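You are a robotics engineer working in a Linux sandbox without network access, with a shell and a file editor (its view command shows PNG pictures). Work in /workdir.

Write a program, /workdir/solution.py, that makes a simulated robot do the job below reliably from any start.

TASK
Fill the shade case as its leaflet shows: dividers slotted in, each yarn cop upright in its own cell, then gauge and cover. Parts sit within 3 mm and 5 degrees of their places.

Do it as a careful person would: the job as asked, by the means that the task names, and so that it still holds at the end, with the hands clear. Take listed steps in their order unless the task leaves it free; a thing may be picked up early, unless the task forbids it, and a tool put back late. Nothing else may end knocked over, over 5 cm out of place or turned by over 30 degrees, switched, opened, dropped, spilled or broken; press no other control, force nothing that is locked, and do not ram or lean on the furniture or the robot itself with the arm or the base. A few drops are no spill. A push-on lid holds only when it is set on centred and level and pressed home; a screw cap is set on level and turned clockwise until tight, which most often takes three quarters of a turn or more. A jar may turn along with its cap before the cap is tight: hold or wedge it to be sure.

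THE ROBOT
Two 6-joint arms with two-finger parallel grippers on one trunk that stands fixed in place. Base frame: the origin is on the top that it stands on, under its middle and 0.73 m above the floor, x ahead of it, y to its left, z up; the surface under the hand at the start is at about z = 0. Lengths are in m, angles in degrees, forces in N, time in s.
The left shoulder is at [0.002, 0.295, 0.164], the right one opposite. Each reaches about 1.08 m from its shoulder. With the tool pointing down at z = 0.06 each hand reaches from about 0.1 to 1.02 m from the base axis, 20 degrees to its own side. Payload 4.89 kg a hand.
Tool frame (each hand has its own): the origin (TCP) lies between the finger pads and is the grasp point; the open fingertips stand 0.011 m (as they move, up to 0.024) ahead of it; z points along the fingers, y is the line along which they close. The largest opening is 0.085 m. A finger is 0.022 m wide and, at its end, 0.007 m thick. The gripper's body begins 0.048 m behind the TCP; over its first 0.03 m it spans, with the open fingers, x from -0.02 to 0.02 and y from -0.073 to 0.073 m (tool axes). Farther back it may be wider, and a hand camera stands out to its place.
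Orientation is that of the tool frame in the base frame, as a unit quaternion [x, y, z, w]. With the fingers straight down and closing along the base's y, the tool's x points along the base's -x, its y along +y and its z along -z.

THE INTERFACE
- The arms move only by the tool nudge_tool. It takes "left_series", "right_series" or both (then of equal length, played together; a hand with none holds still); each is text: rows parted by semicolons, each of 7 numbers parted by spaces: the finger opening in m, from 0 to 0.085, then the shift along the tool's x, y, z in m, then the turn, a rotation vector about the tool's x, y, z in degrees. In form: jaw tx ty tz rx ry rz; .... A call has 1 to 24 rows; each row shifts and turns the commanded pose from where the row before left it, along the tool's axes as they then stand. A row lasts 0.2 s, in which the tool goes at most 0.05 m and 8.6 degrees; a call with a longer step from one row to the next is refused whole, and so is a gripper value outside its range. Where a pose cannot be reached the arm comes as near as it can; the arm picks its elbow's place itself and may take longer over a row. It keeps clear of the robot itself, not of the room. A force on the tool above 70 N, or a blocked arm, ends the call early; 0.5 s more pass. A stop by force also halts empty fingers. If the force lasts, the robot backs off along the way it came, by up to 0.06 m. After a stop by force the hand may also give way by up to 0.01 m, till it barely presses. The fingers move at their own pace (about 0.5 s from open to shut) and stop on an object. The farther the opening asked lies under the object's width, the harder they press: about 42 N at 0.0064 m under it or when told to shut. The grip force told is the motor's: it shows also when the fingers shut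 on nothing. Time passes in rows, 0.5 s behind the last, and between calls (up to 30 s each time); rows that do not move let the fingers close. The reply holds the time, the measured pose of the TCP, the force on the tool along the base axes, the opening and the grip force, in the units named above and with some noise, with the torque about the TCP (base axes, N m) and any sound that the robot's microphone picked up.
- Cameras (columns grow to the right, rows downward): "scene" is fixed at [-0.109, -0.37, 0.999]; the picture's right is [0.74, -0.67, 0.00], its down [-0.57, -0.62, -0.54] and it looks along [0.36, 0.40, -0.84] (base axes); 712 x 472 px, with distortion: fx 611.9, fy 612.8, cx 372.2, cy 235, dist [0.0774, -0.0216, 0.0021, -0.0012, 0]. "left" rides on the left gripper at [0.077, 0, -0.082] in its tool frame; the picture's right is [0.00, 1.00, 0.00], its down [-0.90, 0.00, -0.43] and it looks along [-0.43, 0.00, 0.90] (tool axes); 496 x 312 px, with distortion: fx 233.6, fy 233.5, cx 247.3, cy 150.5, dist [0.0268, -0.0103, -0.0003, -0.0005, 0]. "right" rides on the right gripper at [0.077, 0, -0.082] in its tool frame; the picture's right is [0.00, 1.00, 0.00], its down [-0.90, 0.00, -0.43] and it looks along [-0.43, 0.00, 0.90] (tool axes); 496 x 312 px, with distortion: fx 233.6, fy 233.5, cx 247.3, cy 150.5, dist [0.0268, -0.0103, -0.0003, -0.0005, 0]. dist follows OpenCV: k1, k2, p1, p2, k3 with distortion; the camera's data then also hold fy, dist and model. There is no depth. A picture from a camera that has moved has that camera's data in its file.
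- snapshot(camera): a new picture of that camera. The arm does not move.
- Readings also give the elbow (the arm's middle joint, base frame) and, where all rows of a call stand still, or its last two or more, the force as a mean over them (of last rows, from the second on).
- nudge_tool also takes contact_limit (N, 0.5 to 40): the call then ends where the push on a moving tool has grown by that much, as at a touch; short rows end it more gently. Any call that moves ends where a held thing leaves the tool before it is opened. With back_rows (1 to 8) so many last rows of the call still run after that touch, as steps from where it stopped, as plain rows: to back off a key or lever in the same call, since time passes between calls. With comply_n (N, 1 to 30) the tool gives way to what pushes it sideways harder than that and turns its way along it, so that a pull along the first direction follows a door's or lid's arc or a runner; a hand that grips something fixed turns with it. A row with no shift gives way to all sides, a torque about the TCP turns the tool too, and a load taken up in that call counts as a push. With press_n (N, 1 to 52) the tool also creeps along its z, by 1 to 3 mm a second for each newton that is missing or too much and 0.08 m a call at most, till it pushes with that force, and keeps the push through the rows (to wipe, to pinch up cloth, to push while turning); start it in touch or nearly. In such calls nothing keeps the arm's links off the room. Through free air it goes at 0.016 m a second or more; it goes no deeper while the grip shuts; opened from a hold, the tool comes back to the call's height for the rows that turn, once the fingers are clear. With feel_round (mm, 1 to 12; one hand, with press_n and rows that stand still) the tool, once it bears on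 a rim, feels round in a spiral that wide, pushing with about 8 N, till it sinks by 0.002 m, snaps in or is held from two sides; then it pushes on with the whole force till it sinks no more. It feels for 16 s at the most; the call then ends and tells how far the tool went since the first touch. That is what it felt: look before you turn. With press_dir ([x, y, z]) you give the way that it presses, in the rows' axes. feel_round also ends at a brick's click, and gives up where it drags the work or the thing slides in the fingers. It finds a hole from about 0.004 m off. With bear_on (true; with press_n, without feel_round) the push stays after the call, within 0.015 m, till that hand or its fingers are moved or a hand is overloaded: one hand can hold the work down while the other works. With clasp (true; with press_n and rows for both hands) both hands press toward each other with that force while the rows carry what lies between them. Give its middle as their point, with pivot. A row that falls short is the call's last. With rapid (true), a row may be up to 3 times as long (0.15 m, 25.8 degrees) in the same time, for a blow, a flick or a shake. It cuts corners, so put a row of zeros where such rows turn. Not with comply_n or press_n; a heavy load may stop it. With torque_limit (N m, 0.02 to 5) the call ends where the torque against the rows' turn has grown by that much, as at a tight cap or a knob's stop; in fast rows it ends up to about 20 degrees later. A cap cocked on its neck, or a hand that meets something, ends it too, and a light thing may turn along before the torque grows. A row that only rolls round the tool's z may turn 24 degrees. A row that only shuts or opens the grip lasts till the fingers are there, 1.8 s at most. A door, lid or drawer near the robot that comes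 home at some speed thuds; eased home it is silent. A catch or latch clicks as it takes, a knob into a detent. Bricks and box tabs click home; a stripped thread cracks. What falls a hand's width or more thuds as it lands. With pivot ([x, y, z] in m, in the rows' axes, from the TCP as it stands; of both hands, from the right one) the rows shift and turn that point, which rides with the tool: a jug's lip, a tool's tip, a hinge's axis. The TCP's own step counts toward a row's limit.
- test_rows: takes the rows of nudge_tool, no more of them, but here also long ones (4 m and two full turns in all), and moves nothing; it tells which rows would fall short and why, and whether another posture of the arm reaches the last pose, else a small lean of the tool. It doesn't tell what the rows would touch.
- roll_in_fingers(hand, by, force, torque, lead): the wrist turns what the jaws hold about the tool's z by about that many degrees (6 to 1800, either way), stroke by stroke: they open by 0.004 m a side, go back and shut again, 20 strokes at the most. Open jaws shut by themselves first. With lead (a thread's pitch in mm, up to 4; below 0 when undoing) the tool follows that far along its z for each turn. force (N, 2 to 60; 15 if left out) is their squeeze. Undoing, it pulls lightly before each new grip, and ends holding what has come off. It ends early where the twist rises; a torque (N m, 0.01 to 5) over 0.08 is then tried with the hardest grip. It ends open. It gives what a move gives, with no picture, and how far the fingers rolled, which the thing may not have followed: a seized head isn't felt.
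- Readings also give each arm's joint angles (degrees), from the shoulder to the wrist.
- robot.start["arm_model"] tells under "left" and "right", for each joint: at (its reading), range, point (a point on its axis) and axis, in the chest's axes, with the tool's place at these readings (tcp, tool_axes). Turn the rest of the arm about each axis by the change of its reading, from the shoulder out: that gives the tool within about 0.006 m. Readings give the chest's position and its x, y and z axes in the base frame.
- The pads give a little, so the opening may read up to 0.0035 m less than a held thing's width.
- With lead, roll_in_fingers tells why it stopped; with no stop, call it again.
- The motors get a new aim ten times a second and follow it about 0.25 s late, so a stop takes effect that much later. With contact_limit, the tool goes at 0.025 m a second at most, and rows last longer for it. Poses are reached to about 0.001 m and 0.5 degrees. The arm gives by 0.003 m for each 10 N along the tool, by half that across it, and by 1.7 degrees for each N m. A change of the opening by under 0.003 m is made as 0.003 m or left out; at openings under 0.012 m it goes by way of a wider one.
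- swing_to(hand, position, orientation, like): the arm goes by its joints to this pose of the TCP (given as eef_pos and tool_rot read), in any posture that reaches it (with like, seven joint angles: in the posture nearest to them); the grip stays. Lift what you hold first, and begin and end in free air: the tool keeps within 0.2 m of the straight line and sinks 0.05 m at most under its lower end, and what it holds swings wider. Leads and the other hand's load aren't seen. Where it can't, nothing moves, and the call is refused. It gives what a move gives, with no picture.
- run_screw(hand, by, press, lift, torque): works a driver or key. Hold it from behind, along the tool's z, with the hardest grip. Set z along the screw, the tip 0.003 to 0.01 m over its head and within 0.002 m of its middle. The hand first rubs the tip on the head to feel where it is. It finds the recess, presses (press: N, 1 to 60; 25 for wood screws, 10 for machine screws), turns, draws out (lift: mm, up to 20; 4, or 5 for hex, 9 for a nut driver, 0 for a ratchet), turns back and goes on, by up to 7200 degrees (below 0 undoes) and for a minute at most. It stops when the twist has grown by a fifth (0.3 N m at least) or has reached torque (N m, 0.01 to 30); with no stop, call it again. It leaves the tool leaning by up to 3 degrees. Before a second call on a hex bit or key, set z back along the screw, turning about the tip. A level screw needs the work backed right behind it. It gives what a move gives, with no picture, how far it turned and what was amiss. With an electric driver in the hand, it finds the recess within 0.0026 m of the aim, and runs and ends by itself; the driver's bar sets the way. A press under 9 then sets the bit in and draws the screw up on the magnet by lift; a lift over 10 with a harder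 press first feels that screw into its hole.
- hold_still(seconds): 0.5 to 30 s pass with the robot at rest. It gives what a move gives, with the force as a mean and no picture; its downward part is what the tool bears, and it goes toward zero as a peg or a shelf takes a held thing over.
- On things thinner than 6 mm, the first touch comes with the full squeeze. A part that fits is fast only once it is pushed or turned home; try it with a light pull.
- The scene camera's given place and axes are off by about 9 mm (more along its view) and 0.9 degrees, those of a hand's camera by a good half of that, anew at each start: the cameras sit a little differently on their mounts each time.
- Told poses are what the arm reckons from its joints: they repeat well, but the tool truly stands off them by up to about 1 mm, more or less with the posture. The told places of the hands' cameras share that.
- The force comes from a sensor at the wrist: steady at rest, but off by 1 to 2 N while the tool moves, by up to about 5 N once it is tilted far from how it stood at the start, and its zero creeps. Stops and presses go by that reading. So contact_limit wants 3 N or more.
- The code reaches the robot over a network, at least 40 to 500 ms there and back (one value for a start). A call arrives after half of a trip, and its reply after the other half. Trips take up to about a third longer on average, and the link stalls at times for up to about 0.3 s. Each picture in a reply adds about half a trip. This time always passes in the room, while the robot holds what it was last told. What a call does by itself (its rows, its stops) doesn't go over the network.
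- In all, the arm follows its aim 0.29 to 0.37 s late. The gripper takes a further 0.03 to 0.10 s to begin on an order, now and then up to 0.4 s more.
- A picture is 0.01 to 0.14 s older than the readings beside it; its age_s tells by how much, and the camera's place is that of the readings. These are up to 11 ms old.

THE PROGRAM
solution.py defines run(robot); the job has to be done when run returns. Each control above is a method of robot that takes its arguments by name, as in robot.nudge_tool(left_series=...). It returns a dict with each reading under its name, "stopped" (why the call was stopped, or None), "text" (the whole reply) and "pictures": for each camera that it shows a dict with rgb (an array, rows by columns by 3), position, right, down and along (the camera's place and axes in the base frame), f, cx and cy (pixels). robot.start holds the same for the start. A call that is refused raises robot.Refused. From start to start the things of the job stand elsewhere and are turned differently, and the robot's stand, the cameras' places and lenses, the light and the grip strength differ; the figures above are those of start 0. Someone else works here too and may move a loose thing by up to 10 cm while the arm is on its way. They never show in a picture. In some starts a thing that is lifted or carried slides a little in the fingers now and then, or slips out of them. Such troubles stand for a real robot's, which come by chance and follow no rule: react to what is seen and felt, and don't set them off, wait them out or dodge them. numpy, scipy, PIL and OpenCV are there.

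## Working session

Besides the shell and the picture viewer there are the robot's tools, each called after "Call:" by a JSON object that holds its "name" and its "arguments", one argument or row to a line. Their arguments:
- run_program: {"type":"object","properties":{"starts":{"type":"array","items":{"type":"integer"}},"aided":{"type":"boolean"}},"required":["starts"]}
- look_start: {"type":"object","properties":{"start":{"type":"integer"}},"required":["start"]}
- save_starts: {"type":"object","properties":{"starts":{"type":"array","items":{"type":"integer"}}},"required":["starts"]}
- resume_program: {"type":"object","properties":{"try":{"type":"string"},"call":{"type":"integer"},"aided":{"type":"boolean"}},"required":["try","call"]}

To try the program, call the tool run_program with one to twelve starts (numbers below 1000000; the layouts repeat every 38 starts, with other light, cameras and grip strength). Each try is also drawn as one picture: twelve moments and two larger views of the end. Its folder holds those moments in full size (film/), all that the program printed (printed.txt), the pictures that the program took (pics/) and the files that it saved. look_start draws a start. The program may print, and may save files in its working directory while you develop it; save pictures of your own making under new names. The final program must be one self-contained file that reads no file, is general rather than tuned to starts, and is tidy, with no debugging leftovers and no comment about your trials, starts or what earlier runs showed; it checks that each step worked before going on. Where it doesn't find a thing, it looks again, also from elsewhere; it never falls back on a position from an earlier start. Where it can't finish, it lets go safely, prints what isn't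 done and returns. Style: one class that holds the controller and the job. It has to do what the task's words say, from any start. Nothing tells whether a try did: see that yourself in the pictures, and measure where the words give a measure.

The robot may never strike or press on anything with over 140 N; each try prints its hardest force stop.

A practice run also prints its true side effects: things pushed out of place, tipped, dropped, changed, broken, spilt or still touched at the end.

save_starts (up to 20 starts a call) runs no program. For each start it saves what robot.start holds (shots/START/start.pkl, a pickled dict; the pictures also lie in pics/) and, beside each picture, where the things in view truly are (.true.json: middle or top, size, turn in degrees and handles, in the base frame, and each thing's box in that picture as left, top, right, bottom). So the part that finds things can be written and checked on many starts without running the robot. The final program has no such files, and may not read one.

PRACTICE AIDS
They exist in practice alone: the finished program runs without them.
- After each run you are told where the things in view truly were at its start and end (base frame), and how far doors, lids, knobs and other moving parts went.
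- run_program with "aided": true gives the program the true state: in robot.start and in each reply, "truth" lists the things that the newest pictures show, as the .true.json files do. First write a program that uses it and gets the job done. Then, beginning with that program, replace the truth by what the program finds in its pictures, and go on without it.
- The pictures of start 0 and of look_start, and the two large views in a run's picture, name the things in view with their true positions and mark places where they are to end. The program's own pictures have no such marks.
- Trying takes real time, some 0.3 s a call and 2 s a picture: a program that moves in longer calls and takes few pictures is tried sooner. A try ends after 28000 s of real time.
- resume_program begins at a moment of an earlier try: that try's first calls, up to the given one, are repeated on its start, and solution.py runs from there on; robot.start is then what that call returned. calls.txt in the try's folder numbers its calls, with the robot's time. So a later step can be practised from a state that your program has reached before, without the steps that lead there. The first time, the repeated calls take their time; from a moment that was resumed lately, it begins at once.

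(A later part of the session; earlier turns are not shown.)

```bash
cd /workdir; cat src/35_cops.py src/40_kit.py src/45_grips.py
```

```text
# ---------------------------------------------------------------- the parts, as they look

def rings(profile, count):
    """Points and normals on a cop, for rings given as (radius, height over its foot, the normal's lean)."""
    spins = turn(Z, np.arange(count) * 360 / count)
    return (np.concatenate([spins @ (radius * X + (height - 0.0345) * Z) for radius, height, _ in profile]),
            np.concatenate([spins @ turn(Y, -lean) @ X for _, _, lean in profile]))


def box_skin(kind, offset):
    """Points and normals on a part's faces or, with an offset, that far out all round it."""
    points, normals = [], []
    for way in grid(*[[-1, 0, 1]] * 3):
        if np.abs(way).sum() == 1 or (offset and way.any()):
            spots = grid(*[[side * size / 2] if side else np.linspace(-size / 2, size / 2, int(size / 0.014) + 3)[1:-1]
                           for side, size in zip(way, SIZE[kind])])
            points, normals = points + list(spots + offset * unit(way)), normals + [unit(way)] * len(spots)
    return np.array(points), np.array(normals)


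def rectangle(half_x, half_y, height, count, sign=1):
    """The lines round a level rectangle, each with the way out of it (or into it)."""
    across = max(4, int(count * half_y / half_x))
    return [line for s in (1, -1) for line in (
        ((0.003 - half_x, s * half_y, height), (half_x - 0.003, s * half_y, height), count, sign * s * Y),
        ((s * half_x, -0.7 * half_y, height), (s * half_x, 0.7 * half_y, height), across, sign * s * X))]


# For each kind: where its colour shows (weight 1) and where it does not.
SKINS = {kind: [(1, *box_skin(kind, 0)), (-1, *box_skin(kind, 0.004))] for kind in ("long", "short", "gauge")}
SKINS["cop"] = [(1, *rings([(0.0175, height, 0) for height in (0.009, 0.022, 0.036, 0.05)] + [(0.012, 0.059, 45)], 10)),
                (-0.15, *rings([(0.012, 0, -90), (0.003, 0.069, 90)], 4)),
                (-1, *rings([(0.022, height, 0) for height in (0.01, 0.03, 0.05)]
                            + [(0.017, 0.064, 45), (0.014, 0.067, 70), (0.018, -0.002, -45), (0.012, -0.002, -85)], 12))]
YARN = rings([(0.0178, 0.004, 0), (0.0178, 0.054, 0), (0.0068, 0.065, 0)], 36)[0]
KNOB = rings([(0.0125, 0.0715, 0), (0.0125, 0.0835, 0), (0.0105, 0.0875, 0)], 24)[0]
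SLOTS = [((c + s * 0.0023, -0.001, 0.015), (c + s * 0.0023, 0.001, 0.015), 2, -s * X) for c in (-0.05, 0, 0.05) for s in (1, -1)]
TOP_EDGES = {"long": along_lines(rectangle(0.1005, 0.002, 0.015, 24) + SLOTS),
             "short": along_lines(rectangle(0.0755, 0.002, 0.015, 24)),
             "cover": along_lines(rectangle(0.111, 0.094, 0.0245, 20) + rectangle(0.108, 0.091, 0.0245, 20, -1))}


def likeness(view, colour):
    """For each pixel, how likely it shows yarn of that colour, or brass."""
    if not hasattr(view, "likeness"):
        smooth, chances = cv2.GaussianBlur(view.tones, (0, 0), 0.7), {}
        for name, tone in {**YARNS, **BACKGROUNDS}.items():
            light, red, yellow = np.moveaxis(smooth - np.float32(tone), -1, 0)
            width = float(0.04 + 0.2 * np.hypot(tone[1], tone[2]))
            misfit = np.maximum(light / 0.25, -light / 0.45) ** 2 + (red ** 2 + yellow ** 2) / width ** 2
            chances[name] = (1 + misfit / 8) ** -5 / width
        total = sum(chances.values()) + 0.01
        pale = (chances["white"] + chances["grey"]) * np.where(view.rgb[..., 0] > 250, np.float32(0.4), np.float32(1))
        view.likeness = {name: chance / total for name, chance in {**chances, "white": pale, "grey": pale}.items()}
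        view.likeness["brass"] = np.clip(5 * (smooth[..., 2] - smooth[..., 1] + 0.3 * np.maximum(smooth[..., 0], 0)) - 1, 0, 1)
    return view.likeness[colour]


def lightness(views, pose):
    """How light a cop's yarn is against the bench round it."""
    levels, (_, points, normals) = [], SKINS["cop"][0]
    for view in views:
        skin = apply(pose, points)
        skin = skin[(dot(normals @ pose[:3, :3].T, unit(view.pose[:3, 3] - skin)) > 0.3) & in_sight(view, skin)]
        bench = pose[:3, 3] * [1, 1, 0] + turn(Z, np.arange(0, 360, 15)) @ (0.04 * X) + MAT * Z
        bench = bench[in_sight(view, bench)]
        if len(skin) > 8 and len(bench) > 8:
            levels.append(np.percentile(sample(view.tones, project(view, skin))[:, 0], 80)
                          - np.percentile(sample(view.tones, project(view, bench))[:, 0], 70))
    return np.median(levels) if levels else np.nan


def scores(views, part, poses, solids=()):
    """How well the colours bear out a part at each pose (0 to 1), and how many pictures' worth of it is in sight."""
    total = worth = np.zeros(len(poses))
    for view in views:
        if not in_sight(view, poses[:, :3, 3]).any():
            continue
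        eye, score = unit(apply(inverse(poses), view.pose[None, :3, 3])[:, 0]), 0.0
        for sign, points, normals in SKINS[part.kind][::-1]:
            facing = eye @ normals.T
            weights = np.maximum(0.35 - np.abs(facing) if sign == -1 else facing - 0.1, 0)
            spots = apply(poses, points)[weights > 0]
            values, seen = np.zeros(weights.shape), weights.copy()
            values[weights > 0] = sample(likeness(view, part.colour), project(view, spots))
            seen[weights > 0] *= in_sight(view, spots, solids)
            score = score + sign * dot(values, seen) / (seen.sum(1) + 1e-9)
        share = seen.sum(1) / weights.sum(1)
        total, worth = total + share * score, worth + share
    return total / (worth + 0.3), worth


def part_edges(view, pose, part, solids):
    """The edges of a part that stand out in this view."""
    if part.kind == "cop":
        direction = np.multiply(YARNS[part.colour], (0.25, 1, 1))
        image = view.tones @ np.float32(direction / (direction @ YARNS[part.colour]))
        tip, outward = rings([(0.0066, 0.069, 0)], 16)
        facing = unit(apply(inverse(pose), view.pose[None, :3, 3]) - tip)[:, 2] > 0.7
        return [(image, 0.06, *outline(view, pose, YARN, solids)),
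                (-image, 0.06, *seen_edges(view, pose, tip[facing], np.cross(Z, outward[facing]), outward[facing], solids))]
    if part.kind == "gauge":
        points, normals = outline(view, pose, grid(*np.outer(SIZE["gauge"], [-0.5, 0.5])), solids)
        upper = points[:, 2] > -0.008
        return [(view.tones @ np.float32([0.4, -1, 1]), 0.03, points[upper], normals[upper])]
    edges = seen_edges(view, pose, *TOP_EDGES[part.kind], solids)
    if part.kind == "cover":
        return [(view.tones[..., 2], 0.03, *edges), (view.tones[..., 1], 0.02, *outline(view, pose, KNOB, solids))]
    return [(view.light, 0.02, *edges)]


def fit_part(views, part, pose, spread, solids=(), axes=np.eye(3), rounds=((4, 4), (0, 3), (0, 2))):
    """Refines a part's pose on its edges. spread is for a shift along and a turn about the given axes."""
    middle = frame(pose[:3, 3], axes)

    def place(values, view):
        return middle @ nudged(values[:6]) @ inverse(middle) @ pose, view.pose

    values, met, tried = fit_edges(views, lambda view, at: part_edges(view, at, part, solids), place, spread, rounds)
    return Record(pose=place(values, views[0])[0], share=met / max(tried, 1), tried=tried)


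# ---------------------------------------------------------------- searching

# What a find must reach: the score of its colour, the share of its edges that are met, and their product.
LEAST = {"cop": (0.3, 0.42, 0.19), "gauge": (0.18, 0.52, 0.12)}


def ground(case, points):
    """The height of what a thing stands on at these points."""
    x, y = np.moveaxis(apply(inverse(case), points), -1, 0)[:2]
    return np.where((abs(x) < 0.075) & (abs(y) < 0.1), CASE_FLOOR, MAT * ((x > -0.179) & (abs(y) < 0.439)))


def resting(kind, case, places):
    """Poses at rest, from rows of x, y, yaw and lean. What neither stands nor lies is propped on the mat's edge."""
    x, y, yaw, lean = np.transpose(places)
    axes = turn(Z, yaw) @ turn(X, lean)
    height = ground(case, np.stack([x, y, 0 * x], 1)) * (lean % 90 == 0) + np.abs(axes[:, 2]) @ SIZE[kind] / 2
    return frame(np.stack([x, y, height], 1), axes)


def find_by_colour(views, part, case, area, solids, count):
    """The likeliest poses of a cop or the gauge within an area, standing or lying, as (score, pose)."""
    plan = from_above(views, lambda view: likeness(view, part.colour), 0.032, np.add(area, [-0.04, 0.04] * 2), 0.004)
    blobs = cv2.morphologyEx(cv2.GaussianBlur(plan.values, (0, 0), 2), cv2.MORPH_TOPHAT, np.ones((15, 15)))
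    blobs = np.pad(blobs[10:-10, 10:-10], 10)
    blobs[blobs > 0.08] *= distance_to(solids, plan.points[blobs > 0.08]) > (0.012 if part.kind == "cop" else 0.03)
    random, found = np.random.default_rng(0), []
    for _ in range(count):
        seed = plan.points[np.unravel_index(blobs.argmax(), blobs.shape)]
        if blobs.max() <= 0.08:
            break
        options, ways = [], [(0, 0), (0, 90), (180, 90)]
        if part.kind == "cop" and set(ground(case, seed + grid([-0.03, 0.03], [-0.03, 0.03], [0]))) == {0, MAT}:
            ways += [(0, 22), (180, 22)]
        for yaw, lean in ways:
            best = grid([seed[0]], [seed[1]], yaw + np.arange(0, 180, 15), [lean])
            for spread in (0.01, 0.005, 0.0025, 0.0012):
                trials = np.r_[best, best[np.arange(48) % len(best)] + random.normal(0, [spread, spread, 2000 * spread, 0], (48, 4))]
                marks = scores(views, part, resting(part.kind, case, trials))[0]
                best = trials[np.argsort(-marks)[:4]]
            options.append((marks.max() - 0.03 * (lean == 22), resting(part.kind, case, best[:1])[0]))
        score, pose = max(options, key=lambda option: option[0])
        blobs[distance_to([solid(pose, SIZE[part.kind]), solid(frame(seed), (0, 0, 0))], plan.points) < 0.025] = 0
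        if all(np.linalg.norm(pose[:3, 3] - other[:3, 3]) > 0.03 for _, other in found):
            found.append((score, pose))
    return sorted(found, key=lambda option: -option[0])


def thin_lines(views, channel, height, area, solids):
    """A map, at that height, of what stands out as a thin line in one of the tones."""
    def feature(view):
        return np.minimum(cv2.morphologyEx(view.tones[..., channel], cv2.MORPH_TOPHAT, np.ones((15, 15))), 0.5)

    return from_above(views, feature, height, area, 0.002, solids)


def find_dividers(views, area, solids):
    """The likeliest dividers that stand on the mat, by their light top edges, as (kind, pose)."""
    def pattern(x, y):
        return (x < 0.07) * (1.0 * (y < 0.002) - ((y > 0.004) & (y < 0.009)))

    plan, found = thin_lines(views, 0, 0.041, area, solids), []
    for score, pose in best_matches(plan, pattern, 0.075, np.arange(-90, 90, 2), 7, 0.14):
        steps = np.arange(-0.15, 0.1501, 0.002)
        spots = (apply(pose, grid(steps, [-0.007, -0.002, 0, 0.002, 0.007], [0])) - plan.points[0, 0]) / plan.cell
        values = sample(plan.values, spots[:, 1::-1]).reshape(-1, 5)
        present = np.clip(4 * (values[:, 1:4].max(1) - values[:, ::4].mean(1)) / score - 1.8, -1, 1)
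        _, kind, middle = max((present[np.abs(steps - middle) < SIZE[kind][0] / 2].sum(), kind, middle)
                              for kind in ("long", "short") for middle in steps[np.abs(steps) < 0.05])
        if score > 0.15 and distance_to(solids, pose[:3, 3]) > 0.005:
            found.append((kind, pose @ frame((middle, 0, -0.015))))
    return found


def find_cover(views, area, solids):
    """The likeliest pose of the cover on the bench, by its brass frame."""
    def pattern(x, y):
        beyond = np.abs(np.maximum(x - 0.1095, y - 0.0925))
        return 1.0 * (beyond < 0.002) - ((beyond > 0.003) & (beyond < 0.007))

    return best_matches(thin_lines(views, 2, 0.0865, area, solids), pattern, 0.155, np.arange(-90, 90, 2))[0][1] @ frame(-0.0245 * Z)


# ---------------------------------------------------------------- holding

HALF_TURN = frame(axes=turn(Z, 180))
WIDTH = {"long": 0.004, "short": 0.004, "gauge": 0.005, "cop": 0.036, "cover": 0.025}
TAKE = {"long": 0.02, "short": 0.02, "gauge": 0.02, "cop": 0.052, "cover": 0.05}
RELEASE = {"long": 0.014, "short": 0.014, "gauge": 0.0125, "cop": 0.044, "cover": 0.05}


def grips(kind):
    """The ways to hold a part, as its poses in the tool frame, and how much each is to be avoided."""
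    def grip(ahead, lean, point, spin=0):
        return frame(ahead * Z, turn(Y, lean) @ turn(X, 180) @ turn(Z, spin)) @ frame(-np.array(point))

    if kind == "cop":
        ways = [(grip(0.014, lean, (0, 0, 0.0095)) if abs(lean) < 30 else grip(0.016, lean, (0, 0, 0.013)), abs(lean) / 40)
                for lean in (0, 12, -12, 25, -25, 40, -40, 55, -55, 70, -70, 80, -80, 95, -95, 110, -110, 125, -125)]
    elif kind == "cover":
        ways = [(grip(0, 0, (0, 0, 0.054), spin), 0.3 * (spin != 90)) for spin in range(0, 180, 30)]
    else:
        best, others = {"long": (0.025, (-0.035, -0.025, 0, 0.035)), "short": (0, (-0.008, 0.008, 0.048)), "gauge": (0, ())}[kind]
        ways = [(grip(0.016, lean, (x, 0, SIZE[kind][2] / 2 - 0.006 + 0.002 * (kind == "gauge"))), 40 * abs(x - best) + abs(lean) / 10)
                for x in (best, *others) for lean in (0, 15, -15, 30, -30)]
    if kind != "cop":
        ways += [(held_as @ HALF_TURN, dislike) for held_as, dislike in ways]
    return np.array([way[0] for way in ways]), np.array([way[1] for way in ways])


def alike(kind):
    """The turns about its own axis that make no difference to a part."""
    return frame(axes=turn(Z, np.arange(0, 360, 15 if kind == "cop" else 360)))


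def shapes(kind, pose, shrink=0.0):
    """The solids that make up a part."""
    if kind == "cover":
        return [solid(pose @ frame(-0.014 * Z), (*SIZE[kind][:2], 0.078)), solid(pose, (0.025, 0.025, SIZE[kind][2]), True)]
    return [solid(pose, np.subtract(SIZE[kind], shrink * (kind == "cop")), kind == "cop")]


def lowest(poses, spheres):
    """The height of the lowest point of spheres that ride on poses."""
    return (apply(poses, spheres[:, :3])[..., 2] - spheres[:, 3]).min(-1)


def way_in(kind, poses, tools):
    """For parts at poses and the tool poses that grip them: the straight way out, up to where the part is clear."""
    rise = np.maximum(-tools[..., 2, 2], 0.45)
    hover, top = ((CLEAR - low) / rise for low in (lowest(tools, hand_spheres(TAKE[kind])), lowest(poses, hull(kind))))
    hover = np.maximum(hover, 0.05)
    marks = np.stack([0 * hover, 0.2 * hover, 0.5 * hover, hover, np.maximum(top, hover)], -1)
    return tools[..., None, :, :] @ frame(-marks[..., None] * Z)


def way_out(kind, poses, tools):
    """For parts set down at poses by the tool: the way down from where they are clear, and the empty hand's way back."""
    fingers = hand_spheres(RELEASE[kind])
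    back = tools @ frame(-0.045 * Z)
    rise = np.maximum(CLEAR - np.minimum(lowest(poses, hull(kind)), lowest(tools, fingers)), 0.02)[..., None]
    return np.stack([frame(rise * Z) @ tools, frame(0.3 * rise * Z) @ tools, tools, tools @ frame(-0.02 * Z), back,
                     frame(np.maximum(CLEAR + 0.01 - lowest(back, fingers), 0)[..., None] * Z) @ back], -3)


def settled(kind, case, pose):
    """The pose at rest on the bench that is meant by a measured one, if there is one near it."""
    lean = np.degrees(np.arccos(np.clip(pose[2, 2], -1, 1)))
    level = np.cross(Z, pose[:3, 2]) if lean > 45 else pose[:3, 0]
    rest = resting(kind, case, [(*pose[:2, 3], np.degrees(np.arctan2(level[1], level[0])), 90 * (lean > 45))])[0]
    return rest if abs(lean - 90 * (lean > 45)) < 5 and abs(rest[2, 3] - pose[2, 3]) < 0.004 else pose


def misplacement(part, home):
    """How far a part is from its place: in m and in degrees."""
    shift, rotation = difference(np.array([home, home @ HALF_TURN]), part.pose)
    if part.kind == "cop":
        return np.linalg.norm(shift[0]), np.degrees(np.arccos(np.clip(part.pose[2, 2], -1, 1)))
    return np.linalg.norm(shift[0]), np.linalg.norm(rotation, axis=1).min()


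def parts_in_order():
    """The parts in the leaflet's order, each with its place in the case's frame."""
    def part(name, kind, x, y, yaw=0, colour=None):
        return Record(name=name, kind=kind, colour=colour, pose=None, last=None, grip=None, done=False, racked=True,
                      failures=dict.fromkeys(HANDS, 0), home=frame((x, y, CASE_FLOOR + SIZE[kind][2] / 2), turn(Z, yaw)))

    return ([part(f"{where} long divider", "long", x, 0, 90) for where, x in (("back", 0.025), ("front", -0.025))]
            + [part(f"{where} short divider", "short", 0, y) for where, y in (("left", 0.05), ("middle", 0), ("right", -0.05))]
            + [part(f"{colour} cop", "cop", x, y, colour=colour) for colour, (x, y) in zip(YARNS, grid(ROWS, COLUMNS))]
            + [part("gauge", "gauge", GAUGE_SLOT, 0, 90, "brass"), part("cover", "cover", -0.008, 0, 90)])
```

```bash
cd /workdir; cat src/50_motion.py src/60_plan.py
```

```text
class Unfinished(Exception):
    """The job cannot be carried on."""


class ShadeCaseJob:
    """Drives the two arms, keeps track of the parts on the bench and fills the case."""

    def __init__(self, robot):
        self.robot = robot
        self.state = robot.start
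        self.random = np.random.default_rng(0)
        self.aim = {hand: self.measured(hand) for hand in HANDS}
        self.jaw = {hand: OPEN for hand in HANDS}
        self.held = {hand: None for hand in HANDS}
        self.rest = {hand: None for hand in HANDS}
        self.mount = {hand: np.eye(4) for hand in HANDS}
        self.case = None
        self.parts = parts_in_order()
        self.racks = []

    # ------------------------------------------------------------ moving

    def measured(self, hand):
        return frame(self.state[hand + "_eef_pos"], Rotation.from_quat(self.state[hand + "_tool_rot"]).as_matrix())

    def joints(self, hand):
        return np.radians(np.delete(self.state[hand + "_joint angles"], 2))

    def opening(self, hand):
        return self.state[hand + "_width"]

    def send(self, hand, poses, still=0, **options):
        """Plays poses as rows, then stands still for some rows; tells whether all of them ran."""
        poses = np.concatenate([poses, np.repeat(poses[-1:], still, 0)])
        for rows in np.array_split(poses, -(-len(poses) // 24)):
            steps = np.hstack(difference(np.concatenate([self.aim[hand][None], rows[:-1]]), rows))
            text = "; ".join(" ".join(f"{value:.6f}" for value in (self.jaw[hand], *step)) for step in steps)
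            try:
                self.state = self.robot.nudge_tool(**{hand + "_series": text}, **options)
            except self.robot.Refused:
                return False
            shift, rotation = difference(rows[-1], self.measured(hand))
            ended = self.state["stopped"] or np.linalg.norm(shift) > 0.008 or np.linalg.norm(rotation) > 4
            self.aim[hand], self.rest[hand] = self.measured(hand) if ended else rows[-1], None
            if ended:
                return False
        return True

    def straight(self, hand, goal, step=0.025, **options):
        shift, rotation = difference(self.aim[hand], goal)
        count = int(max(np.linalg.norm(shift) / step, np.linalg.norm(rotation) / 6)) + 1
        return self.send(hand, between(self.aim[hand], goal, np.arange(1, count + 1) / count), **options)

    def position(self, hand, goal):
        """Takes the tool, in free air, to a pose as exactly as it goes."""
        for _ in range(3):
            if not self.straight(hand, goal, still=1):
                return False
            shift, rotation = difference(goal, self.measured(hand))
            if np.abs(shift).max() < 0.0005 and np.abs(rotation).max() < 0.3:
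                break
            self.aim[hand] = self.measured(hand)
        return True

    def set_jaw(self, hand, opening):
        self.jaw[hand] = opening
        self.send(hand, self.aim[hand][None], still=1)

    def travel(self, hand, goal):
        """Takes the arm to these joint angles by a way that is clear of everything; tells whether it got there."""
        corners = None if np.isnan(goal).any() else self.route(hand, goal)
        if corners is None:
            return False
        legs = []
        for way in map(joint_line, corners, corners[1:]):
            poses = arm_shape(hand, way)[0]
            shift, rotation = difference(poses[:-1], poses[1:])
            rows = np.r_[0, np.cumsum(np.maximum(np.linalg.norm(shift, axis=1) / 0.045, np.linalg.norm(rotation, axis=1) / 8))]
            marks = np.interp(np.linspace(0, rows[-1] + 2, int(rows[-1]) + 4)[1:], [0, 1.5, rows[-1] + 1.0, rows[-1] + 2],
                              [0, min(0.5, rows[-1] / 3), max(rows[-1] - 0.2, rows[-1] / 2), rows[-1]])
            legs.append(np.stack([np.interp(marks, rows, angles) for angles in way.T], 1))
        self.aim[hand] = self.measured(hand)
        return self.send(hand, arm_shape(hand, np.concatenate(legs))[0], still=2)

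    def route(self, hand, goal):
        """The corners, as joint angles, of a way from here to the goal that keeps clear of everything, or None."""
        ends, load = np.stack([self.joints(hand), goal]), self.held[hand]
        spheres = hand_spheres(max(self.opening(hand), self.jaw[hand]))
        spheres = np.r_[spheres, carried(load.grip, hull(load.kind))] if load else spheres
        solids, other = self.solids(load), self.body(other_hand(hand))

        def margins(joints):
            moving, room = self.clearance(hand, joints, spheres, solids)
            return np.stack([room, gap_between(moving, other) - 0.012, (moving[..., 2] - moving[..., 3]).min(-1) - CLEAR + 0.01], 1)

        def free(joints):
            gone = np.linalg.norm(arm_shape(hand, joints)[0][:, :3, 3] - end_poses[:, None, :3, 3], axis=-1)
            needed = np.minimum((at_ends[:, None] + gone[..., None] * [0.1, 0.1, 0.5]).min(0), 0.015) - 0.004
            return (margins(joints) > needed).all(1)

        def reaches(a, b):
            return free(joint_line(a, b)[::5]).all() and free(joint_line(a, b)).all()

        def grow(tree, towards):
            branch = min(tree, key=lambda branch: np.linalg.norm((branch[-1] - towards) * JOINT_WEIGHTS))
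            line = joint_line(branch[-1], towards)
            blocked = next((k for k in range(0, len(line), 6) if not free(line[k:k + 6]).all()), None)
            if blocked != 0:
                tree.append(branch + [towards if blocked is None else line[blocked - 2]])
            return blocked is None

        end_poses, at_ends = arm_shape(hand, ends)[0], margins(ends)
        raised = [joints_for(hand, frame(height * Z) @ end_poses) for height in (0.03, 0.07, 0.15)]
        for detour in [[]] + [[pair[side]] for pair in raised[:2] for side in (0, 1)] + [list(pair) for pair in raised]:
            corners = [ends[0], *detour, ends[1]]
            if np.isfinite(corners).all() and all(map(reaches, corners, corners[1:])):
                return corners
        trees = [[ends[0]]], [[ends[1]]]
        for count in range(400):
            near, far = trees[count % 2], trees[1 - count % 2]
            swing, size = self.random.normal(0, 0.35, 6), len(near)
            swing[3:] += [swing[1] + swing[2], 0, 0]
            middle = ends[0] + (ends[1] - ends[0]) * self.random.uniform(0, 1, 6)
            grow(near, np.clip(middle + swing + (RESTS[0] - middle) * self.random.uniform(0, 0.5) * [0, 1, 1, 1, 1, 0], JOINT_LOW, JOINT_HIGH))
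            if len(near) > size and grow(far, near[-1][-1]):
                rest, corners = trees[0][-1] + trees[1][-1][-2::-1], [ends[0]]
                while len(rest) > 1:
                    rest = rest[next(k for k in range(len(rest) - 1, 0, -1) if k == 1 or reaches(rest[0], rest[k])):]
                    corners.append(rest[0])
                return corners
        return None

    def body(self, hand, joints=None):
        """The spheres that fill an arm and its hand, as they stand or at other joint angles."""
        tool, links = arm_shape(hand, self.joints(hand) if joints is None else joints)
        return np.concatenate([links, carried(tool, hand_spheres(self.opening(hand)))])

    def clearance(self, hand, joints, spheres, solids):
        """For rows of joint angles: the spheres that move, and how far they stay from the solids, the post and the arm itself."""
        tool, links = arm_shape(hand, joints)
        moving = np.concatenate([links[:, 8:], carried(tool, spheres)], 1)
        own = gap_between(moving[:, 20:], links[:, :16]) - 0.027
        room = (distance_to(solids, moving[..., :3]) - moving[..., 3]).min(1)
        return moving, np.min([own, gap_between(moving, POST) - 0.003, room], 0)

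    def solids(self, ignore=None):
        """Everything on and round the bench that the arms have to keep clear of."""
        if self.case is None:
            return [solid(frame((0.5, 0, 0)), (2, 2, 0.24)), solid(frame((0.5, -1.02, 0)), (2, 1, 2)),
                    solid(frame((1.2, 0, 0)), (1, 2, 2)), solid(frame((0.68, 0, 0)), (0.3, 0.7, 0.6))]
        loose = [part for part in self.parts if part.pose is not None and part is not ignore]
        return fixtures(self.case) + self.racks + [shape for part in loose for shape in shapes(part.kind, part.pose, 0.006 * part.done)]

    def rests(self, hand):
        """The places where an arm can wait, as indices into RESTS; the one where it is comes first."""
        free = self.clearance(hand, RESTS, hand_spheres(OPEN), self.solids())[1] > 0.015
        return sorted(np.flatnonzero(free), key=lambda index: index != self.rest[hand])

    def park(self, hand, rest=None):
        """Takes an arm out of the way; tells whether it got there."""
        for index in self.rests(hand) if rest is None else [rest]:
            if self.rest[hand] == index or self.travel(hand, RESTS[index]):
                self.rest[hand] = index
                return True
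        return False

    def go(self, hand, pose, rest):
        """Travels to a tool pose, with the other arm waiting at that rest."""
        other = other_hand(hand)
        return ((self.park(other, rest) or (not self.held[hand] and self.park(hand) and self.park(other, rest)))
                and self.travel(hand, joints_for(hand, pose)))

    # ------------------------------------------------------------ looking

    def snap(self, hand):
        """A picture from a hand's camera, with all that is needed to measure in it."""
        picture = self.robot.snapshot(camera=hand)["pictures"][hand]
        axes = Rotation.from_matrix(np.transpose([picture[name] for name in ("right", "down", "along")])).as_matrix()
        tool = self.measured(hand)
        view = Record(rgb=np.asarray(picture["rgb"]), told=frame(tool[:3, 3] + tool[:3, :3] @ CAMERA_AT, axes), tool=tool,
                      focal=np.array([picture["f"], picture.get("fy", picture["f"])]),
                      centre=np.array([picture["cx"], picture["cy"]]), dist=np.array(picture.get("dist", [0.0] * 5)),
                      robot=np.concatenate([POST] + [self.body(side) for side in HANDS]))
        view.pose = view.told @ self.mount[hand]
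        prepare(view, self.case, self.solids()[2:] if self.case is not None else ())
        return view

    def look(self, hand, target, offset, spread=25):
        """A picture of target, taken from as near to target + offset as the arm can put its camera, or None."""
        self.park(other_hand(hand))
        self.jaw[hand] = OPEN
        distance, wanted = np.linalg.norm(offset), -unit(np.asarray(offset, float))
        sights = unit(wanted + np.r_[np.zeros((1, 3)), self.random.normal(0, np.radians(spread) / 2, (40, 3))])
        sights, rolls = np.repeat(sights, 18, 0), np.tile(np.arange(0, 360, 20), len(sights))
        flat = unit(np.cross(sights, turn(Z, rolls) @ X))
        axes = np.stack([np.cross(flat, sights), flat, sights], -1) @ turn(Y, 30)
        joints = joints_for(hand, frame(target - distance * sights - axes @ CAMERA_AT, axes))
        cost = 4 * np.arccos(np.clip(sights @ wanted, -1, 1)) + 0.5 * np.arccos(np.clip(-axes[:, 2, 2], -1, 1)) \
            + 0.3 * np.abs(joints - self.joints(hand)).max(1)
        order = np.array([index for index in np.argsort(cost) if np.isfinite(cost[index])][:300], int)
        if not len(order):
            return None
        moving, room = self.clearance(hand, joints[order], hand_spheres(OPEN), self.solids())
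        lines = target - np.linspace(0.1, 0.8, 8)[:, None] * distance * sights[order][:, None]
        lines = np.concatenate([lines, np.full(lines.shape[:2] + (1,), 0.02)], -1)
        other = self.body(other_hand(hand))
        good = np.min([gap_between(lines, arm_shape(hand, joints[order])[1][:, :28]), gap_between(lines, other), room - 0.012,
                       gap_between(moving, other) - 0.025, (moving[..., 2] - moving[..., 3]).min(1) - CLEAR], 0) > 0
        for index in order[good][:3]:
            if self.travel(hand, joints[index]):
                return self.snap(hand)
        return None

    def looks(self, hand, sights):
        """The pictures that can be had of (target, offset) pairs."""
        return [view for view in (self.look(hand, np.array(target, float), offset) for target, offset in sights) if view]

    # ------------------------------------------------------------ planning

    def judge(self, hand, ways, opening, part, held_as=None):
        """What it costs to run the tool along each of the ways (inf if it cannot), and where the other arm waits then."""
        shape, ways = ways.shape[:-3], ways.reshape((-1,) + ways.shape[-3:])
        joints = joints_for(hand, ways)
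        costs, rests = np.full(len(ways), np.inf), np.zeros(len(ways), int)
        with np.errstate(invalid="ignore"):
            usable = np.flatnonzero(np.abs(np.diff(joints, axis=1)).max((1, 2)) < 0.9)
        solids, spheres, other = self.solids(part), hand_spheres(opening), other_hand(hand)
        room, swept = np.ones(len(usable)), np.zeros((len(usable), 0, 4))
        for step in np.argsort(ways[:, :, 2, 3].mean(0)):
            moving, margin = self.clearance(hand, joints[usable, step], spheres, solids)
            if held_as is not None and step > 0:
                load = apply(ways[usable, step] @ held_as.reshape(-1, 4, 4)[usable], hull(part.kind)[:, :3])
                margin = np.minimum(margin, distance_to(solids[2:], load).min(1) + 0.006)
            kept = margin > 0.0015
            usable, room = usable[kept], np.minimum(room, margin)[kept]
            swept = np.concatenate([swept[kept], moving[kept][:, ::2]], 1)
        for rank, rest in enumerate(self.rests(other)):
            apart = gap_between(swept, self.body(other, RESTS[rest])) - 0.015
            cost = 250 * np.maximum(0.009 - np.minimum(room, apart), 0) + 0.3 * (rank > 0) \
                + 0.1 * np.abs(joints[usable, 0] - self.joints(hand)).max(1) + 3 * np.maximum(joints[usable, 0, 0] - 1.4, 0)
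            better = (apart > 0) & (cost < costs[usable])
            costs[usable[better]], rests[usable[better]] = cost[better], rest
            usable, room, swept = (values[apart < 0.009] for values in (usable, room, swept))
        return costs.reshape(shape), rests.reshape(shape)

    def takes(self, hand, part, poses, held_as):
        """What it costs to take a part that is at each of the poses with each of the grips, and the other arm's rest."""
        tools = poses @ inverse(held_as)
        costs, rests = np.full(tools.shape[:-2], np.inf), np.zeros(tools.shape[:-2], int)
        steep = (-tools[..., 2, 2] > 0.45) & (np.abs(tools[..., 2, 1]) < 0.55)
        poses, held_as = (np.broadcast_to(values, tools.shape)[steep] for values in (poses, held_as))
        costs[steep], rests[steep] = self.judge(hand, way_in(part.kind, poses, tools[steep]), TAKE[part.kind], part, held_as)
        return costs + 3 * np.abs(tools[..., 2, 1]), rests

    def puts(self, hand, part, poses, held_as):
        """What it costs to set a part down at each of the poses with each of the grips, and the other arm's rest."""
        tools = poses @ inverse(held_as)
        return self.judge(hand, way_out(part.kind, np.broadcast_to(poses, tools.shape), tools), RELEASE[part.kind], part)

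    def destinations(self, part, home):
        """Lists of poses that a part may be taken to, the best list first, with the costs of the single poses."""
        if part.kind != "cop":
            poses = self.case @ part.home @ np.array([np.eye(4), HALF_TURN])
            yield "home", poses, np.where(poses[:, :3, 0] @ part.last[:3, 0] > 0, 0, np.inf if part.kind == "gauge" else 2)
            return
        if home:
            yield "home", self.case @ part.home @ alike("cop"), np.zeros(len(alike("cop")))
        spots = apply(self.case, grid(np.arange(-0.14, 0.18, 0.02), np.arange(-0.39, 0.4, 0.02), [0.022]))
        free = distance_to(self.solids(part)[2:], spots)
        reach, moved = (np.linalg.norm(spots[:, :2] - point[:2], axis=1) for point in (ARM_BASE, part.last[:, 3]))
        costs = 2.5 + moved + 2 * (moved < 0.1) - 20 * np.minimum(free, 0.1) + self.random.uniform(0, 0.2, len(spots))
        chosen = []
        for index in np.argsort(costs):
            if free[index] > 0.045 and 0.3 < reach[index] < 0.85 and all(np.linalg.norm(spots[index] - spots[k]) > 0.07 for k in chosen):
                chosen.append(index)
        if not chosen:
            return
        places = np.array([(*spots[index, :2], yaw, 0) for index in chosen[:8] for yaw in range(0, 360, 30)])
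        costs = np.repeat(costs[chosen[:8]], 12)
        yield "stand", resting("cop", self.case, places), costs + 3
        poses = resting("cop", self.case, places + (0, 0, 0, 90))[:, None] @ alike("cop")[[6, 18]]
        held_as = grips("cop")[0]
        onward = held_as[(-held_as[:, 2, 2] > 0.5) & (-held_as[:, 2, 2] < 0.8)][:, None, None]
        further = np.min([self.takes(hand, part, poses, onward)[0].min((0, 2)) for hand in HANDS], 0)
        yield "lay", poses.reshape(-1, 4, 4), np.repeat(costs + np.minimum(further, 6) + 4, 2)

    def plan(self, part, home=True):
        """Ways to take a part such that it can be set down at its place or else somewhere handier, the best first."""
        held_as, dislike = grips(part.kind)
        dislike = dislike + self.random.uniform(0, 0.5 * sum(part.failures.values()), len(dislike))
        takes, plans = {}, []
        for name, targets, target_costs in self.destinations(part, home):
            for hand in HANDS:
                handicap = 0.7 * (hand == "left") + 1.5 * part.failures[hand]
                if hand not in takes:
                    takes[hand] = self.takes(hand, part, part.pose @ alike(part.kind), held_as[:, None])
                costs, rests = takes[hand]
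                least = costs.min(1) + dislike + handicap
                for grip in np.argsort(least):
                    if least[grip] + target_costs.min() >= min([plan.cost + 1 for plan in plans] + [99]):
                        break
                    put = (target_costs + self.puts(hand, part, targets, held_as[grip])[0]).min()
                    plans += [Record(cost=costs[grip, way] + dislike[grip] + handicap + put, hand=hand, to=name, grip=held_as[grip],
                                     turned=alike(part.kind)[way], rest=rests[grip, way]) for way in np.argsort(costs[grip])[:2]]
            if min([plan.cost for plan in plans] + [99]) < 5:
                break
        return sorted((plan for plan in plans if np.isfinite(plan.cost)), key=lambda plan: plan.cost)[:8]

    def plan_put(self, hand, part, home):
        """Places to set the held part down at, the best first."""
        plans = []
        for name, poses, costs in self.destinations(part, home):
            more, rests = self.puts(hand, part, poses, part.grip)
            plans += [Record(cost=costs[k] + more[k], to=name, target=poses[k], rest=rests[k]) for k in np.argsort(costs + more)[:5]]
            if min(plan.cost for plan in plans) < 4:
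                break
        return sorted((plan for plan in plans if np.isfinite(plan.cost)), key=lambda plan: plan.cost)
```

```bash
cd /workdir; cat src/70_track.py src/80_job.py
```

```text
    # ------------------------------------------------------------ keeping track of the parts

    def calibrate(self):
        """Finds the case and, on it, how each camera truly sits on its hand."""
        for attempt in range(6):
            view = self.look("right", np.array([0.35, 0.0, 0.03]) + self.random.normal(0, 0.04, 3) * [1, 1, 0] * (attempt > 0),
                             (-0.05, -0.05, 0.45))
            self.case = find_case(view) if view else None
            if self.case is not None:
                break
        else:
            raise Unfinished("the case was not found")
        for hand in HANDS[::-1]:
            for attempt in range(4):
                offsets = np.array(CASE_VIEWS) @ turn(Z, 50 * attempt) * [1, 1 if hand == "right" else -1, 1]
                views = self.looks(hand, [(self.case[:3, 3] + 0.03 * Z, offset) for offset in offsets])
                case, mount, share = fit_case_and_mount(views, self.case) if len(views) > 3 else (None, None, 0)
                if share > 0.5:
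                    self.case, self.mount[hand] = case, mount
                    break
            else:
                raise Unfinished(f"the {hand} camera could not be calibrated")

    def survey(self):
        """Looks over the whole bench and finds all the parts."""
        views = []
        for hand in HANDS:
            views += self.looks(hand, [(self.case[:3, 3] + (x, y, 0.03), offset) for x, y, offset in BENCH_VIEWS[hand]])
        self.identify(views, np.repeat(self.case[:2, 3], 2) + BENCH)
        self.find_missing()

    def find_missing(self):
        """Looks, from more and more places, for the parts whose places are not known."""
        for attempt in range(8):
            missing = [part for part in self.parts if part.pose is None]
            if not missing:
                return
            if missing[0].last is not None and attempt < 5:
                spots, reach = [missing[0].last[:3, 3] * [1, 1, 0]] * 3, 0.14 + 0.04 * attempt
            else:
                spots = grid(*np.linspace(BENCH[::2], BENCH[1::2], 7)[1::2].T, [0]) + self.case[:3, 3]
                reach = 0.2
            views = []
            for number, spot in enumerate(spots):
                spot = spot + self.random.normal(0, 0.015 * min(attempt, 3), 3) * [1, 1, 0] + 0.03 * Z
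                offset = turn(Z, 120 * number + 70 * attempt) @ (0.11, 0, 0.25 + 0.02 * min(attempt, 3))
                nearer = HANDS[int(spot[1] > 0.15) ^ (attempt % 3 == 2)]
                view = self.look(nearer, spot, offset) or self.look(other_hand(nearer), spot, offset)
                views += [view] if view else []
            if views:
                self.identify(views, np.stack([np.min(spots, 0)[:2] - reach, np.max(spots, 0)[:2] + reach], 1).ravel())
        missing = [part.name for part in self.parts if part.pose is None]
        if missing:
            raise Unfinished("not found: " + ", ".join(missing))

    def identify(self, views, area):
        """Searches an area in the pictures for the parts whose places are not known."""
        def missing(kind):
            return [part for part in self.parts if part.kind == kind and part.pose is None]

        def accept(part, fit):
            if fit.tried > 25 and distance_to(self.solids()[5:], fit.pose[:3, 3]) > (0.012 if part.kind == "cop" else 0.002):
                flipped = part.kind != "cop" and fit.pose[:3, 0] @ (Y if part.last is None else part.last[:3, 0]) < 0
                pose = fit.pose @ HALF_TURN if flipped else fit.pose
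                part.pose = part.last = settled(part.kind, self.case, pose) if part.kind == "cop" else pose

        level = [0.004, 0.004, 0.0004, 0.002, 0.002, 0.03]
        for part in missing("cover"):
            fit = fit_part(views, part, find_cover(views, area, self.solids()[2:]), level, self.solids()[2:])
            if fit.share > 0.55:
                accept(part, fit)
        if missing("long") + missing("short"):
            for kind, pose in find_dividers(views, area, self.solids()[2:] + [solid(self.case, (0.19, 0.22, 0.09))]):
                fit = fit_part(views, Record(kind=kind), pose, level, self.solids()[2:])
                if fit.share > 0.6 and missing(kind):
                    accept(missing(kind)[0], fit)
        for kind in ("cop", "gauge"):
            found = []
            for part in missing(kind):
                for score, pose in find_by_colour(views, part, self.case, area, self.solids()[2:], 4):
                    if score > LEAST[kind][0]:
                        fit = fit_part(views, part, pose, [0.004, 0.004, 0.001] + [0.03] * 3 if kind == "cop" else level, self.solids()[2:])
                        found += [(score * fit.share, part, fit)] if self.fits_shade(views, part, fit.pose) else []
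            for mark, part, fit in sorted(found, key=lambda candidate: -candidate[0]):
                if part.pose is None and mark > LEAST[kind][2] and fit.share > LEAST[kind][1]:
                    accept(part, fit)

    @staticmethod
    def fits_shade(views, part, pose):
        """Tells white, grey and black apart, which differ in lightness alone."""
        low, high = {"white": (0.1, 9), "grey": (-0.6, 0.1), "black": (-9, -0.6)}.get(part.colour, (None, None))
        return low is None or low < lightness(views, pose) < high

    def confirm(self, views, part):
        """Measures a part anew where it is thought to be; tells whether it is there."""
        solids = self.solids(part)[2:]
        propped = 0.05 < abs(part.pose[2, 2]) < 0.99
        spread = [0.004, 0.004, 0.003, 0.1, 0.1, 0.1] if propped else [0.004, 0.004, 0.0003, 0.002, 0.002, 0.06]
        fit = fit_part(views, part, part.pose, spread, solids, rounds=((8, 4), (0, 3), (0, 2)))
        there = fit.tried > 15 and fit.share > 0.45
        if there and part.kind == "cop":
            there = scores(views, part, fit.pose[None], solids)[0][0] > 0.2
        if there:
            part.pose = part.last = fit.pose
        return there

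    def check_around(self, view, centre):
        """Forgets the places of the loose cops near a point that the picture shows to be gone."""
        for part in self.parts:
            if part.kind == "cop" and part.pose is not None and not part.done and np.linalg.norm(part.pose[:3, 3] - centre) < 0.2:
                score, worth = scores([view], part, part.pose[None], self.solids(part)[2:])
                if worth[0] > 0.7 and score[0] < 0.08:
                    part.pose = None

    def case_in(self, views, solids=()):
        """The case's pose as these pictures show it, which takes out the arm's small errors in that posture."""
        solids = self.solids()[len(FIXTURES):] + list(solids)
        values, met, _ = fit_edges(views, lambda view, pose: case_edges(view, pose, solids),
                                   lambda values, view: (self.case @ level_shift(values), view.pose),
                                   [0.001, 0.001, 0.0002, 0.004], ((0, 3), (0, 2), (0, 1.5)))
        return self.case @ level_shift(values) if met > 30 else self.case

    def verify(self, views, part):
        """Measures a part that should be at its place, and marks it as done if it is."""
        home = self.case_in(views) @ part.home
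        if part.kind == "cop":
            there = self.confirm(views, part)
        else:
            spread = [0.003] * 3 + [0.02] * 3 if part.kind == "cover" else [0.0005, 0.0005, 0.003, 0.002, 0.03, 0.003]
            fit = fit_part(views, part, part.pose, spread, self.solids(part)[2:], home[:3, :3])
            there, part.pose = fit.tried > 15 and fit.share > 0.4, fit.pose
        shift, angle = misplacement(part, home)
        part.done = there and shift < (0.002 if part.kind == "cop" else 0.0025) and angle < 3
        if not there:
            part.pose = None

    # ------------------------------------------------------------ picking and placing

    def holding(self, hand):
        """Tells whether the hand still has its part; if not, the part's place is no longer known."""
        part = self.held[hand]
        if part and abs(self.opening(hand) - WIDTH[part.kind] + 0.001) > (0.002 if WIDTH[part.kind] < 0.01 else 0.0038):
            part.last = frame((self.measured(hand) @ part.grip)[:3, 3], part.last[:3, :3])
            self.held[hand] = None
        return self.held[hand] is not None

    def pick(self, part, plans):
        """Takes a part by the first of the plans that can be reached and lifts it clear; returns the hand that has it."""
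        def way():
            return way_in(part.kind, part.pose @ plan.turned, part.pose @ plan.turned @ inverse(plan.grip))

        for plan in plans:
            self.jaw[plan.hand] = TAKE[part.kind]
            if self.go(plan.hand, way()[3], plan.rest):
                break
            part.failures[plan.hand] += 0.25
        else:
            return None
        hand, expected = plan.hand, part.pose
        view = self.snap(hand)
        if not self.confirm([view], part):
            part.pose = None
        self.check_around(view, expected[:3, 3])
        if any(other.pose is None for other in self.parts) or np.linalg.norm((part.pose - expected)[:3, 3]) > 0.005:
            return None
        grasp, _, _, hover, clear = way()
        if not (self.position(hand, hover) and self.straight(hand, grasp, contact_limit=5)):
            self.straight(hand, hover)
            part.pose = None
            part.failures[hand] += 0.5
            return None
        self.set_jaw(hand, max(WIDTH[part.kind] - 0.0075, 0))
        slip = inverse(self.measured(hand)) @ part.pose @ plan.turned
        part.grip = frame(slip[:3, 3] * [1, 0, 1], turn(Y, np.degrees(np.arctan2(-slip[0, 2], -slip[2, 2])
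                                                                      - np.arctan2(-plan.grip[0, 2], -plan.grip[2, 2])))
                          @ plan.grip[:3, :3])
        if part.racked and part.kind not in ("cop", "cover"):
            self.racks.append(solid(part.pose @ frame((0, 0, 0.003 - SIZE[part.kind][2] / 2)), (SIZE[part.kind][0], 0.024, 0.018)))
        part.pose, part.racked, part.done, self.held[hand] = None, False, False, part
        if self.holding(hand) and self.straight(hand, grasp @ frame(-0.012 * Z), 0.004):
            self.straight(hand, clear, 0.015)
        if not self.holding(hand):
            self.set_jaw(hand, TAKE[part.kind])
            self.straight(hand, hover)
        return hand if self.holding(hand) else None

    def measure_grip(self, view, part):
        """Measures how a part sits in the fingers; tells whether that is about as it was thought to."""
        spread = {"cop": [0.002, 0.0005, 0.001, 0.003, 0.03, 0.003], "cover": [0.001, 0.001, 0.001, 0.01, 0.02, 0.02]}
        fit = fit_part([view], part, view.tool @ part.grip, spread.get(part.kind, [0.002, 0.0005, 0.0003, 0.002, 0.002, 0.005]),
                       axes=view.tool[:3, :3], rounds=((6, 4), (0, 3), (0, 2)))
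        shift, rotation = difference(view.tool @ part.grip, fit.pose)
        if fit.share > 0.4:
            part.grip = inverse(view.tool) @ fit.pose
        return np.linalg.norm(shift) < 0.004 and np.linalg.norm(rotation) < 4

    def put(self, hand, part, home):
        """Sets the held part down: at its place if that can be done with this grip, or else somewhere handier."""
        for _ in range(6):
            arrived = False
            for plan in self.plan_put(hand, part, home):
                arrived = self.go(hand, way_out(part.kind, plan.target, plan.target @ inverse(part.grip))[0], plan.rest)
                if arrived or not self.holding(hand):
                    break
            if not self.holding(hand):
                return
            if not arrived:
                continue
            view, target = self.snap(hand), plan.target
            if not self.measure_grip(view, part):
                continue
            if plan.to == "home":
                target = self.case_in([view], shapes(part.kind, view.tool @ part.grip)) @ inverse(self.case) @ target
            way = way_out(part.kind, target, target @ inverse(part.grip))
            down = self.set_down(hand, way) if part.kind in ("cop", "cover") else self.slot_in(hand, part, target)
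            if not self.holding(hand):
                self.straight(hand, way[0])
                return
            if down:
                self.release(hand, part, way, plan.to == "home")
                return
            self.straight(hand, frame(0.04 * Z) @ self.aim[hand], 0.005)
        raise Unfinished(f"the {part.name} could not be set down")

    def set_down(self, hand, way):
        """Lowers a part until it touches; tells whether that was at the expected height."""
        if self.position(hand, way[0]):
            self.straight(hand, frame(-0.005 * Z) @ way[2], contact_limit=4)
        return self.measured(hand)[2, 3] - way[2][2, 3] < 0.005

    def release(self, hand, part, way, home):
        """Lets go of a part that has been set down, draws the hand back and measures where the part is."""
        part.pose = part.last = self.measured(hand) @ part.grip
        if part.kind == "cop":
            part.pose = part.last = settled("cop", self.case, part.pose)
        self.held[hand] = None
        self.set_jaw(hand, RELEASE[part.kind])
        shift = frame((self.aim[hand] - way[2])[:3, 3])
        for pose, step in zip(way[3:], (0.007, 0.015, 0.025)):
            self.straight(hand, shift @ pose, step)
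        if home and part.kind == "cop":
            self.set_jaw(hand, OPEN)
            self.verify([self.snap(hand)], part)
        elif home:
            aside = part.pose[:3, 1] * np.sign(part.pose[:3, 1] @ (-1, -1, 0)) * 0.12 + 0.19 * Z
            self.verify(self.looks(hand, [(part.pose[:3, 3], aside)]) or [self.snap(hand)], part)

    def wrench(self, hand):
        return np.r_[self.state.get(hand + "_mean force", self.state[hand + "_wrist_force"]), self.state[hand + "_wrist_torque"]]

    def slot_in(self, hand, part, target):
        """Feels a divider or the gauge into its grooves, first the end under the camera; tells whether it went home.

        The place of its lower edge is told by five lengths from the grooves' mouth: along it, the two ends sideways
        and the two ends' heights. The loads on it are told in the same way.
        """
        length, _, height = SIZE[part.kind]
        depth = RIM - target[2, 3] + height / 2
        lower_edge = frame(-height / 2 * Z) @ (np.eye(4) if part.grip[0, 0] > 0 else HALF_TURN)
        mouth = frame(depth * Z) @ target @ lower_edge
        to_pose = np.array([[1, 0, 0, 0, 0], [0, 0.5, 0.5, 0, 0], [0, 0, 0, 0.5, 0.5], [0, 0, 0, 0, 0],
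                            [0, 0, 0, -1 / length, 1 / length], [0, 1 / length, -1 / length, 0, 0]])

        def tool(place):
            return mouth @ nudged(to_pose @ place) @ inverse(part.grip @ lower_edge)

        def move(place, step=0.002):
            self.straight(hand, tool(place), step / 2, still=2)
            force, torque = (self.wrench(hand) - unloaded).reshape(2, 3)
            torque = torque + np.cross((self.measured(hand) - mouth)[:3, 3], force)
            return np.r_[force @ mouth[:3, :3], torque @ mouth[:3, :3]] @ to_pose

        def give_way(load):
            place[:3] += np.array([0.00015, 0.0003, 0.0003]) * (load[:3] - np.clip(load[:3], [-1.2, -0.6, -0.6], [1.2, 0.6, 0.6]))

        def lower(end):
            swings, load = [0.0015, -0.0015, 0.0025, -0.0025, 0.0035, -0.0035, 0.005, -0.005], np.zeros(5)
            while load[3:].sum() > 2.2 or place[3 + end] > -0.0039:
                if load[3:].sum() <= 2.2:
                    place[3 + end:] -= 0.0013 if place[3 + end] < 0.002 else place[3 + end]
                elif swings and self.holding(hand):
                    place[1 + end] = swings.pop(0)
                    load = move(place, 0.001)
                else:
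                    return False
                give_way(load)
                load = move(place)
            return True

        def push_on():
            while place[0] < 0.008 and move(place)[0] > -2.5:
                place[0] += 0.0011

        def find_groove():
            for swing in (0.0025, 0.004, 0.006):
                push_on()
                plus, minus = (move(np.r_[place[0], side, place[2:]], 0.001)[1:3].sum() for side in (swing, -swing))
                if minus - plus > 6:
                    place[1] = swing * np.clip((minus + plus) / (minus - plus), -1, 1)
                    return True
            return False

        place = np.array([-0.006, 0, 0, 0.003, 0.015])
        if not (self.straight(hand, frame(0.01 * Z) @ tool(place), 0.015)
                and self.straight(hand, tool(place), contact_limit=4) and self.position(hand, tool(place))):
            return False
        self.send(hand, self.aim[hand][None], still=2)
        unloaded = self.wrench(hand)
        if not lower(0):
            return False
        place[0] += 0.003
        if part.kind != "gauge" and not find_groove():
            return False
        push_on()
        place[0] -= 0.0008
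        if not lower(1):
            return False
        wiggles, load = 0, np.zeros(5)
        while self.holding(hand) and wiggles < 8:
            reached = mouth[2, 3] - (self.measured(hand) @ part.grip @ lower_edge)[2, 3]
            push = load[3:].sum()
            if push > 5 and reached > depth - 0.003:
                return True
            if push > 5:
                wiggles += 1
                circle = (0.0008 + 0.0002 * wiggles) * (turn(Z, np.arange(0, 720, 60)) @ X)
                self.send(hand, np.array([tool(place + (x, y, y * (-1) ** (wiggles // 3), 0, 0)) for x, y, _ in circle]))
            elif place[3:].mean() < -depth - 0.008:
                return False
            else:
                place[3:] = place[3:].mean() - 0.003
            give_way(load)
            load = move(place)
        return False

    # ------------------------------------------------------------ the job

    def make_room(self, part):
        """Moves aside the nearest cop that may be in the way of taking a part; tells whether there was one."""
        others = [other for other in self.parts if other.kind == "cop" and not other.done and other is not part]
        gaps = [distance_to(shapes(part.kind, part.pose), other.pose[:3, 3]) for other in others]
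        for index in np.argsort(gaps):
            plans = self.plan(others[index], False) if gaps[index] < 0.1 else []
            if plans:
                hand = self.pick(others[index], plans)
                if hand:
                    self.put(hand, others[index], False)
                return True
        return False

    def install(self, part):
        """Brings a part to its place, by as many picks as it takes."""
        for _ in range(14):
            self.find_missing()
            if part.done:
                return
            plans = self.plan(part)
            if not plans and not self.make_room(part):
                raise Unfinished(f"the {part.name} cannot be reached")
            hand = self.pick(part, plans)
            if hand:
                self.put(hand, part, True)
        raise Unfinished(f"the {part.name} would not stay in its place")

    def inspect(self):
        """Measures all that is in the case once more; tells whether all of it is in place."""
        views = self.looks("right", [(self.case[:3, 3] + 0.06 * Z, offset) for offset in CASE_VIEWS[:4]])
        for part in self.parts:
            if part.kind == "cop" and views:
                self.verify(views, part)
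        return all(part.done for part in self.parts[:-1])

    def let_go(self):
        """Lowers whatever is still held onto what is under it, and takes both hands away."""
        for hand in HANDS:
            if self.held[hand]:
                above, kind = self.aim[hand], self.held[hand].kind
                self.straight(hand, frame(-0.3 * Z) @ above, contact_limit=4)
                self.held[hand] = None
                self.set_jaw(hand, RELEASE[kind])
                self.straight(hand, above, 0.01)
            self.park(hand)

    def run(self):
        try:
            self.calibrate()
            self.survey()
            for _ in range(3):
                for part in self.parts[:-1]:
                    self.install(part)
                if self.inspect():
                    break
            self.install(self.parts[-1])
        except (Unfinished, self.robot.Refused) as reason:
            print(f"Stopped: {reason}.")
        self.let_go()
        undone = [part.name for part in self.parts if not part.done]
        print("Not done: " + ", ".join(undone) + "." if undone else "The case is filled and covered.")


def run(robot):
    ShadeCaseJob(robot).run()
```

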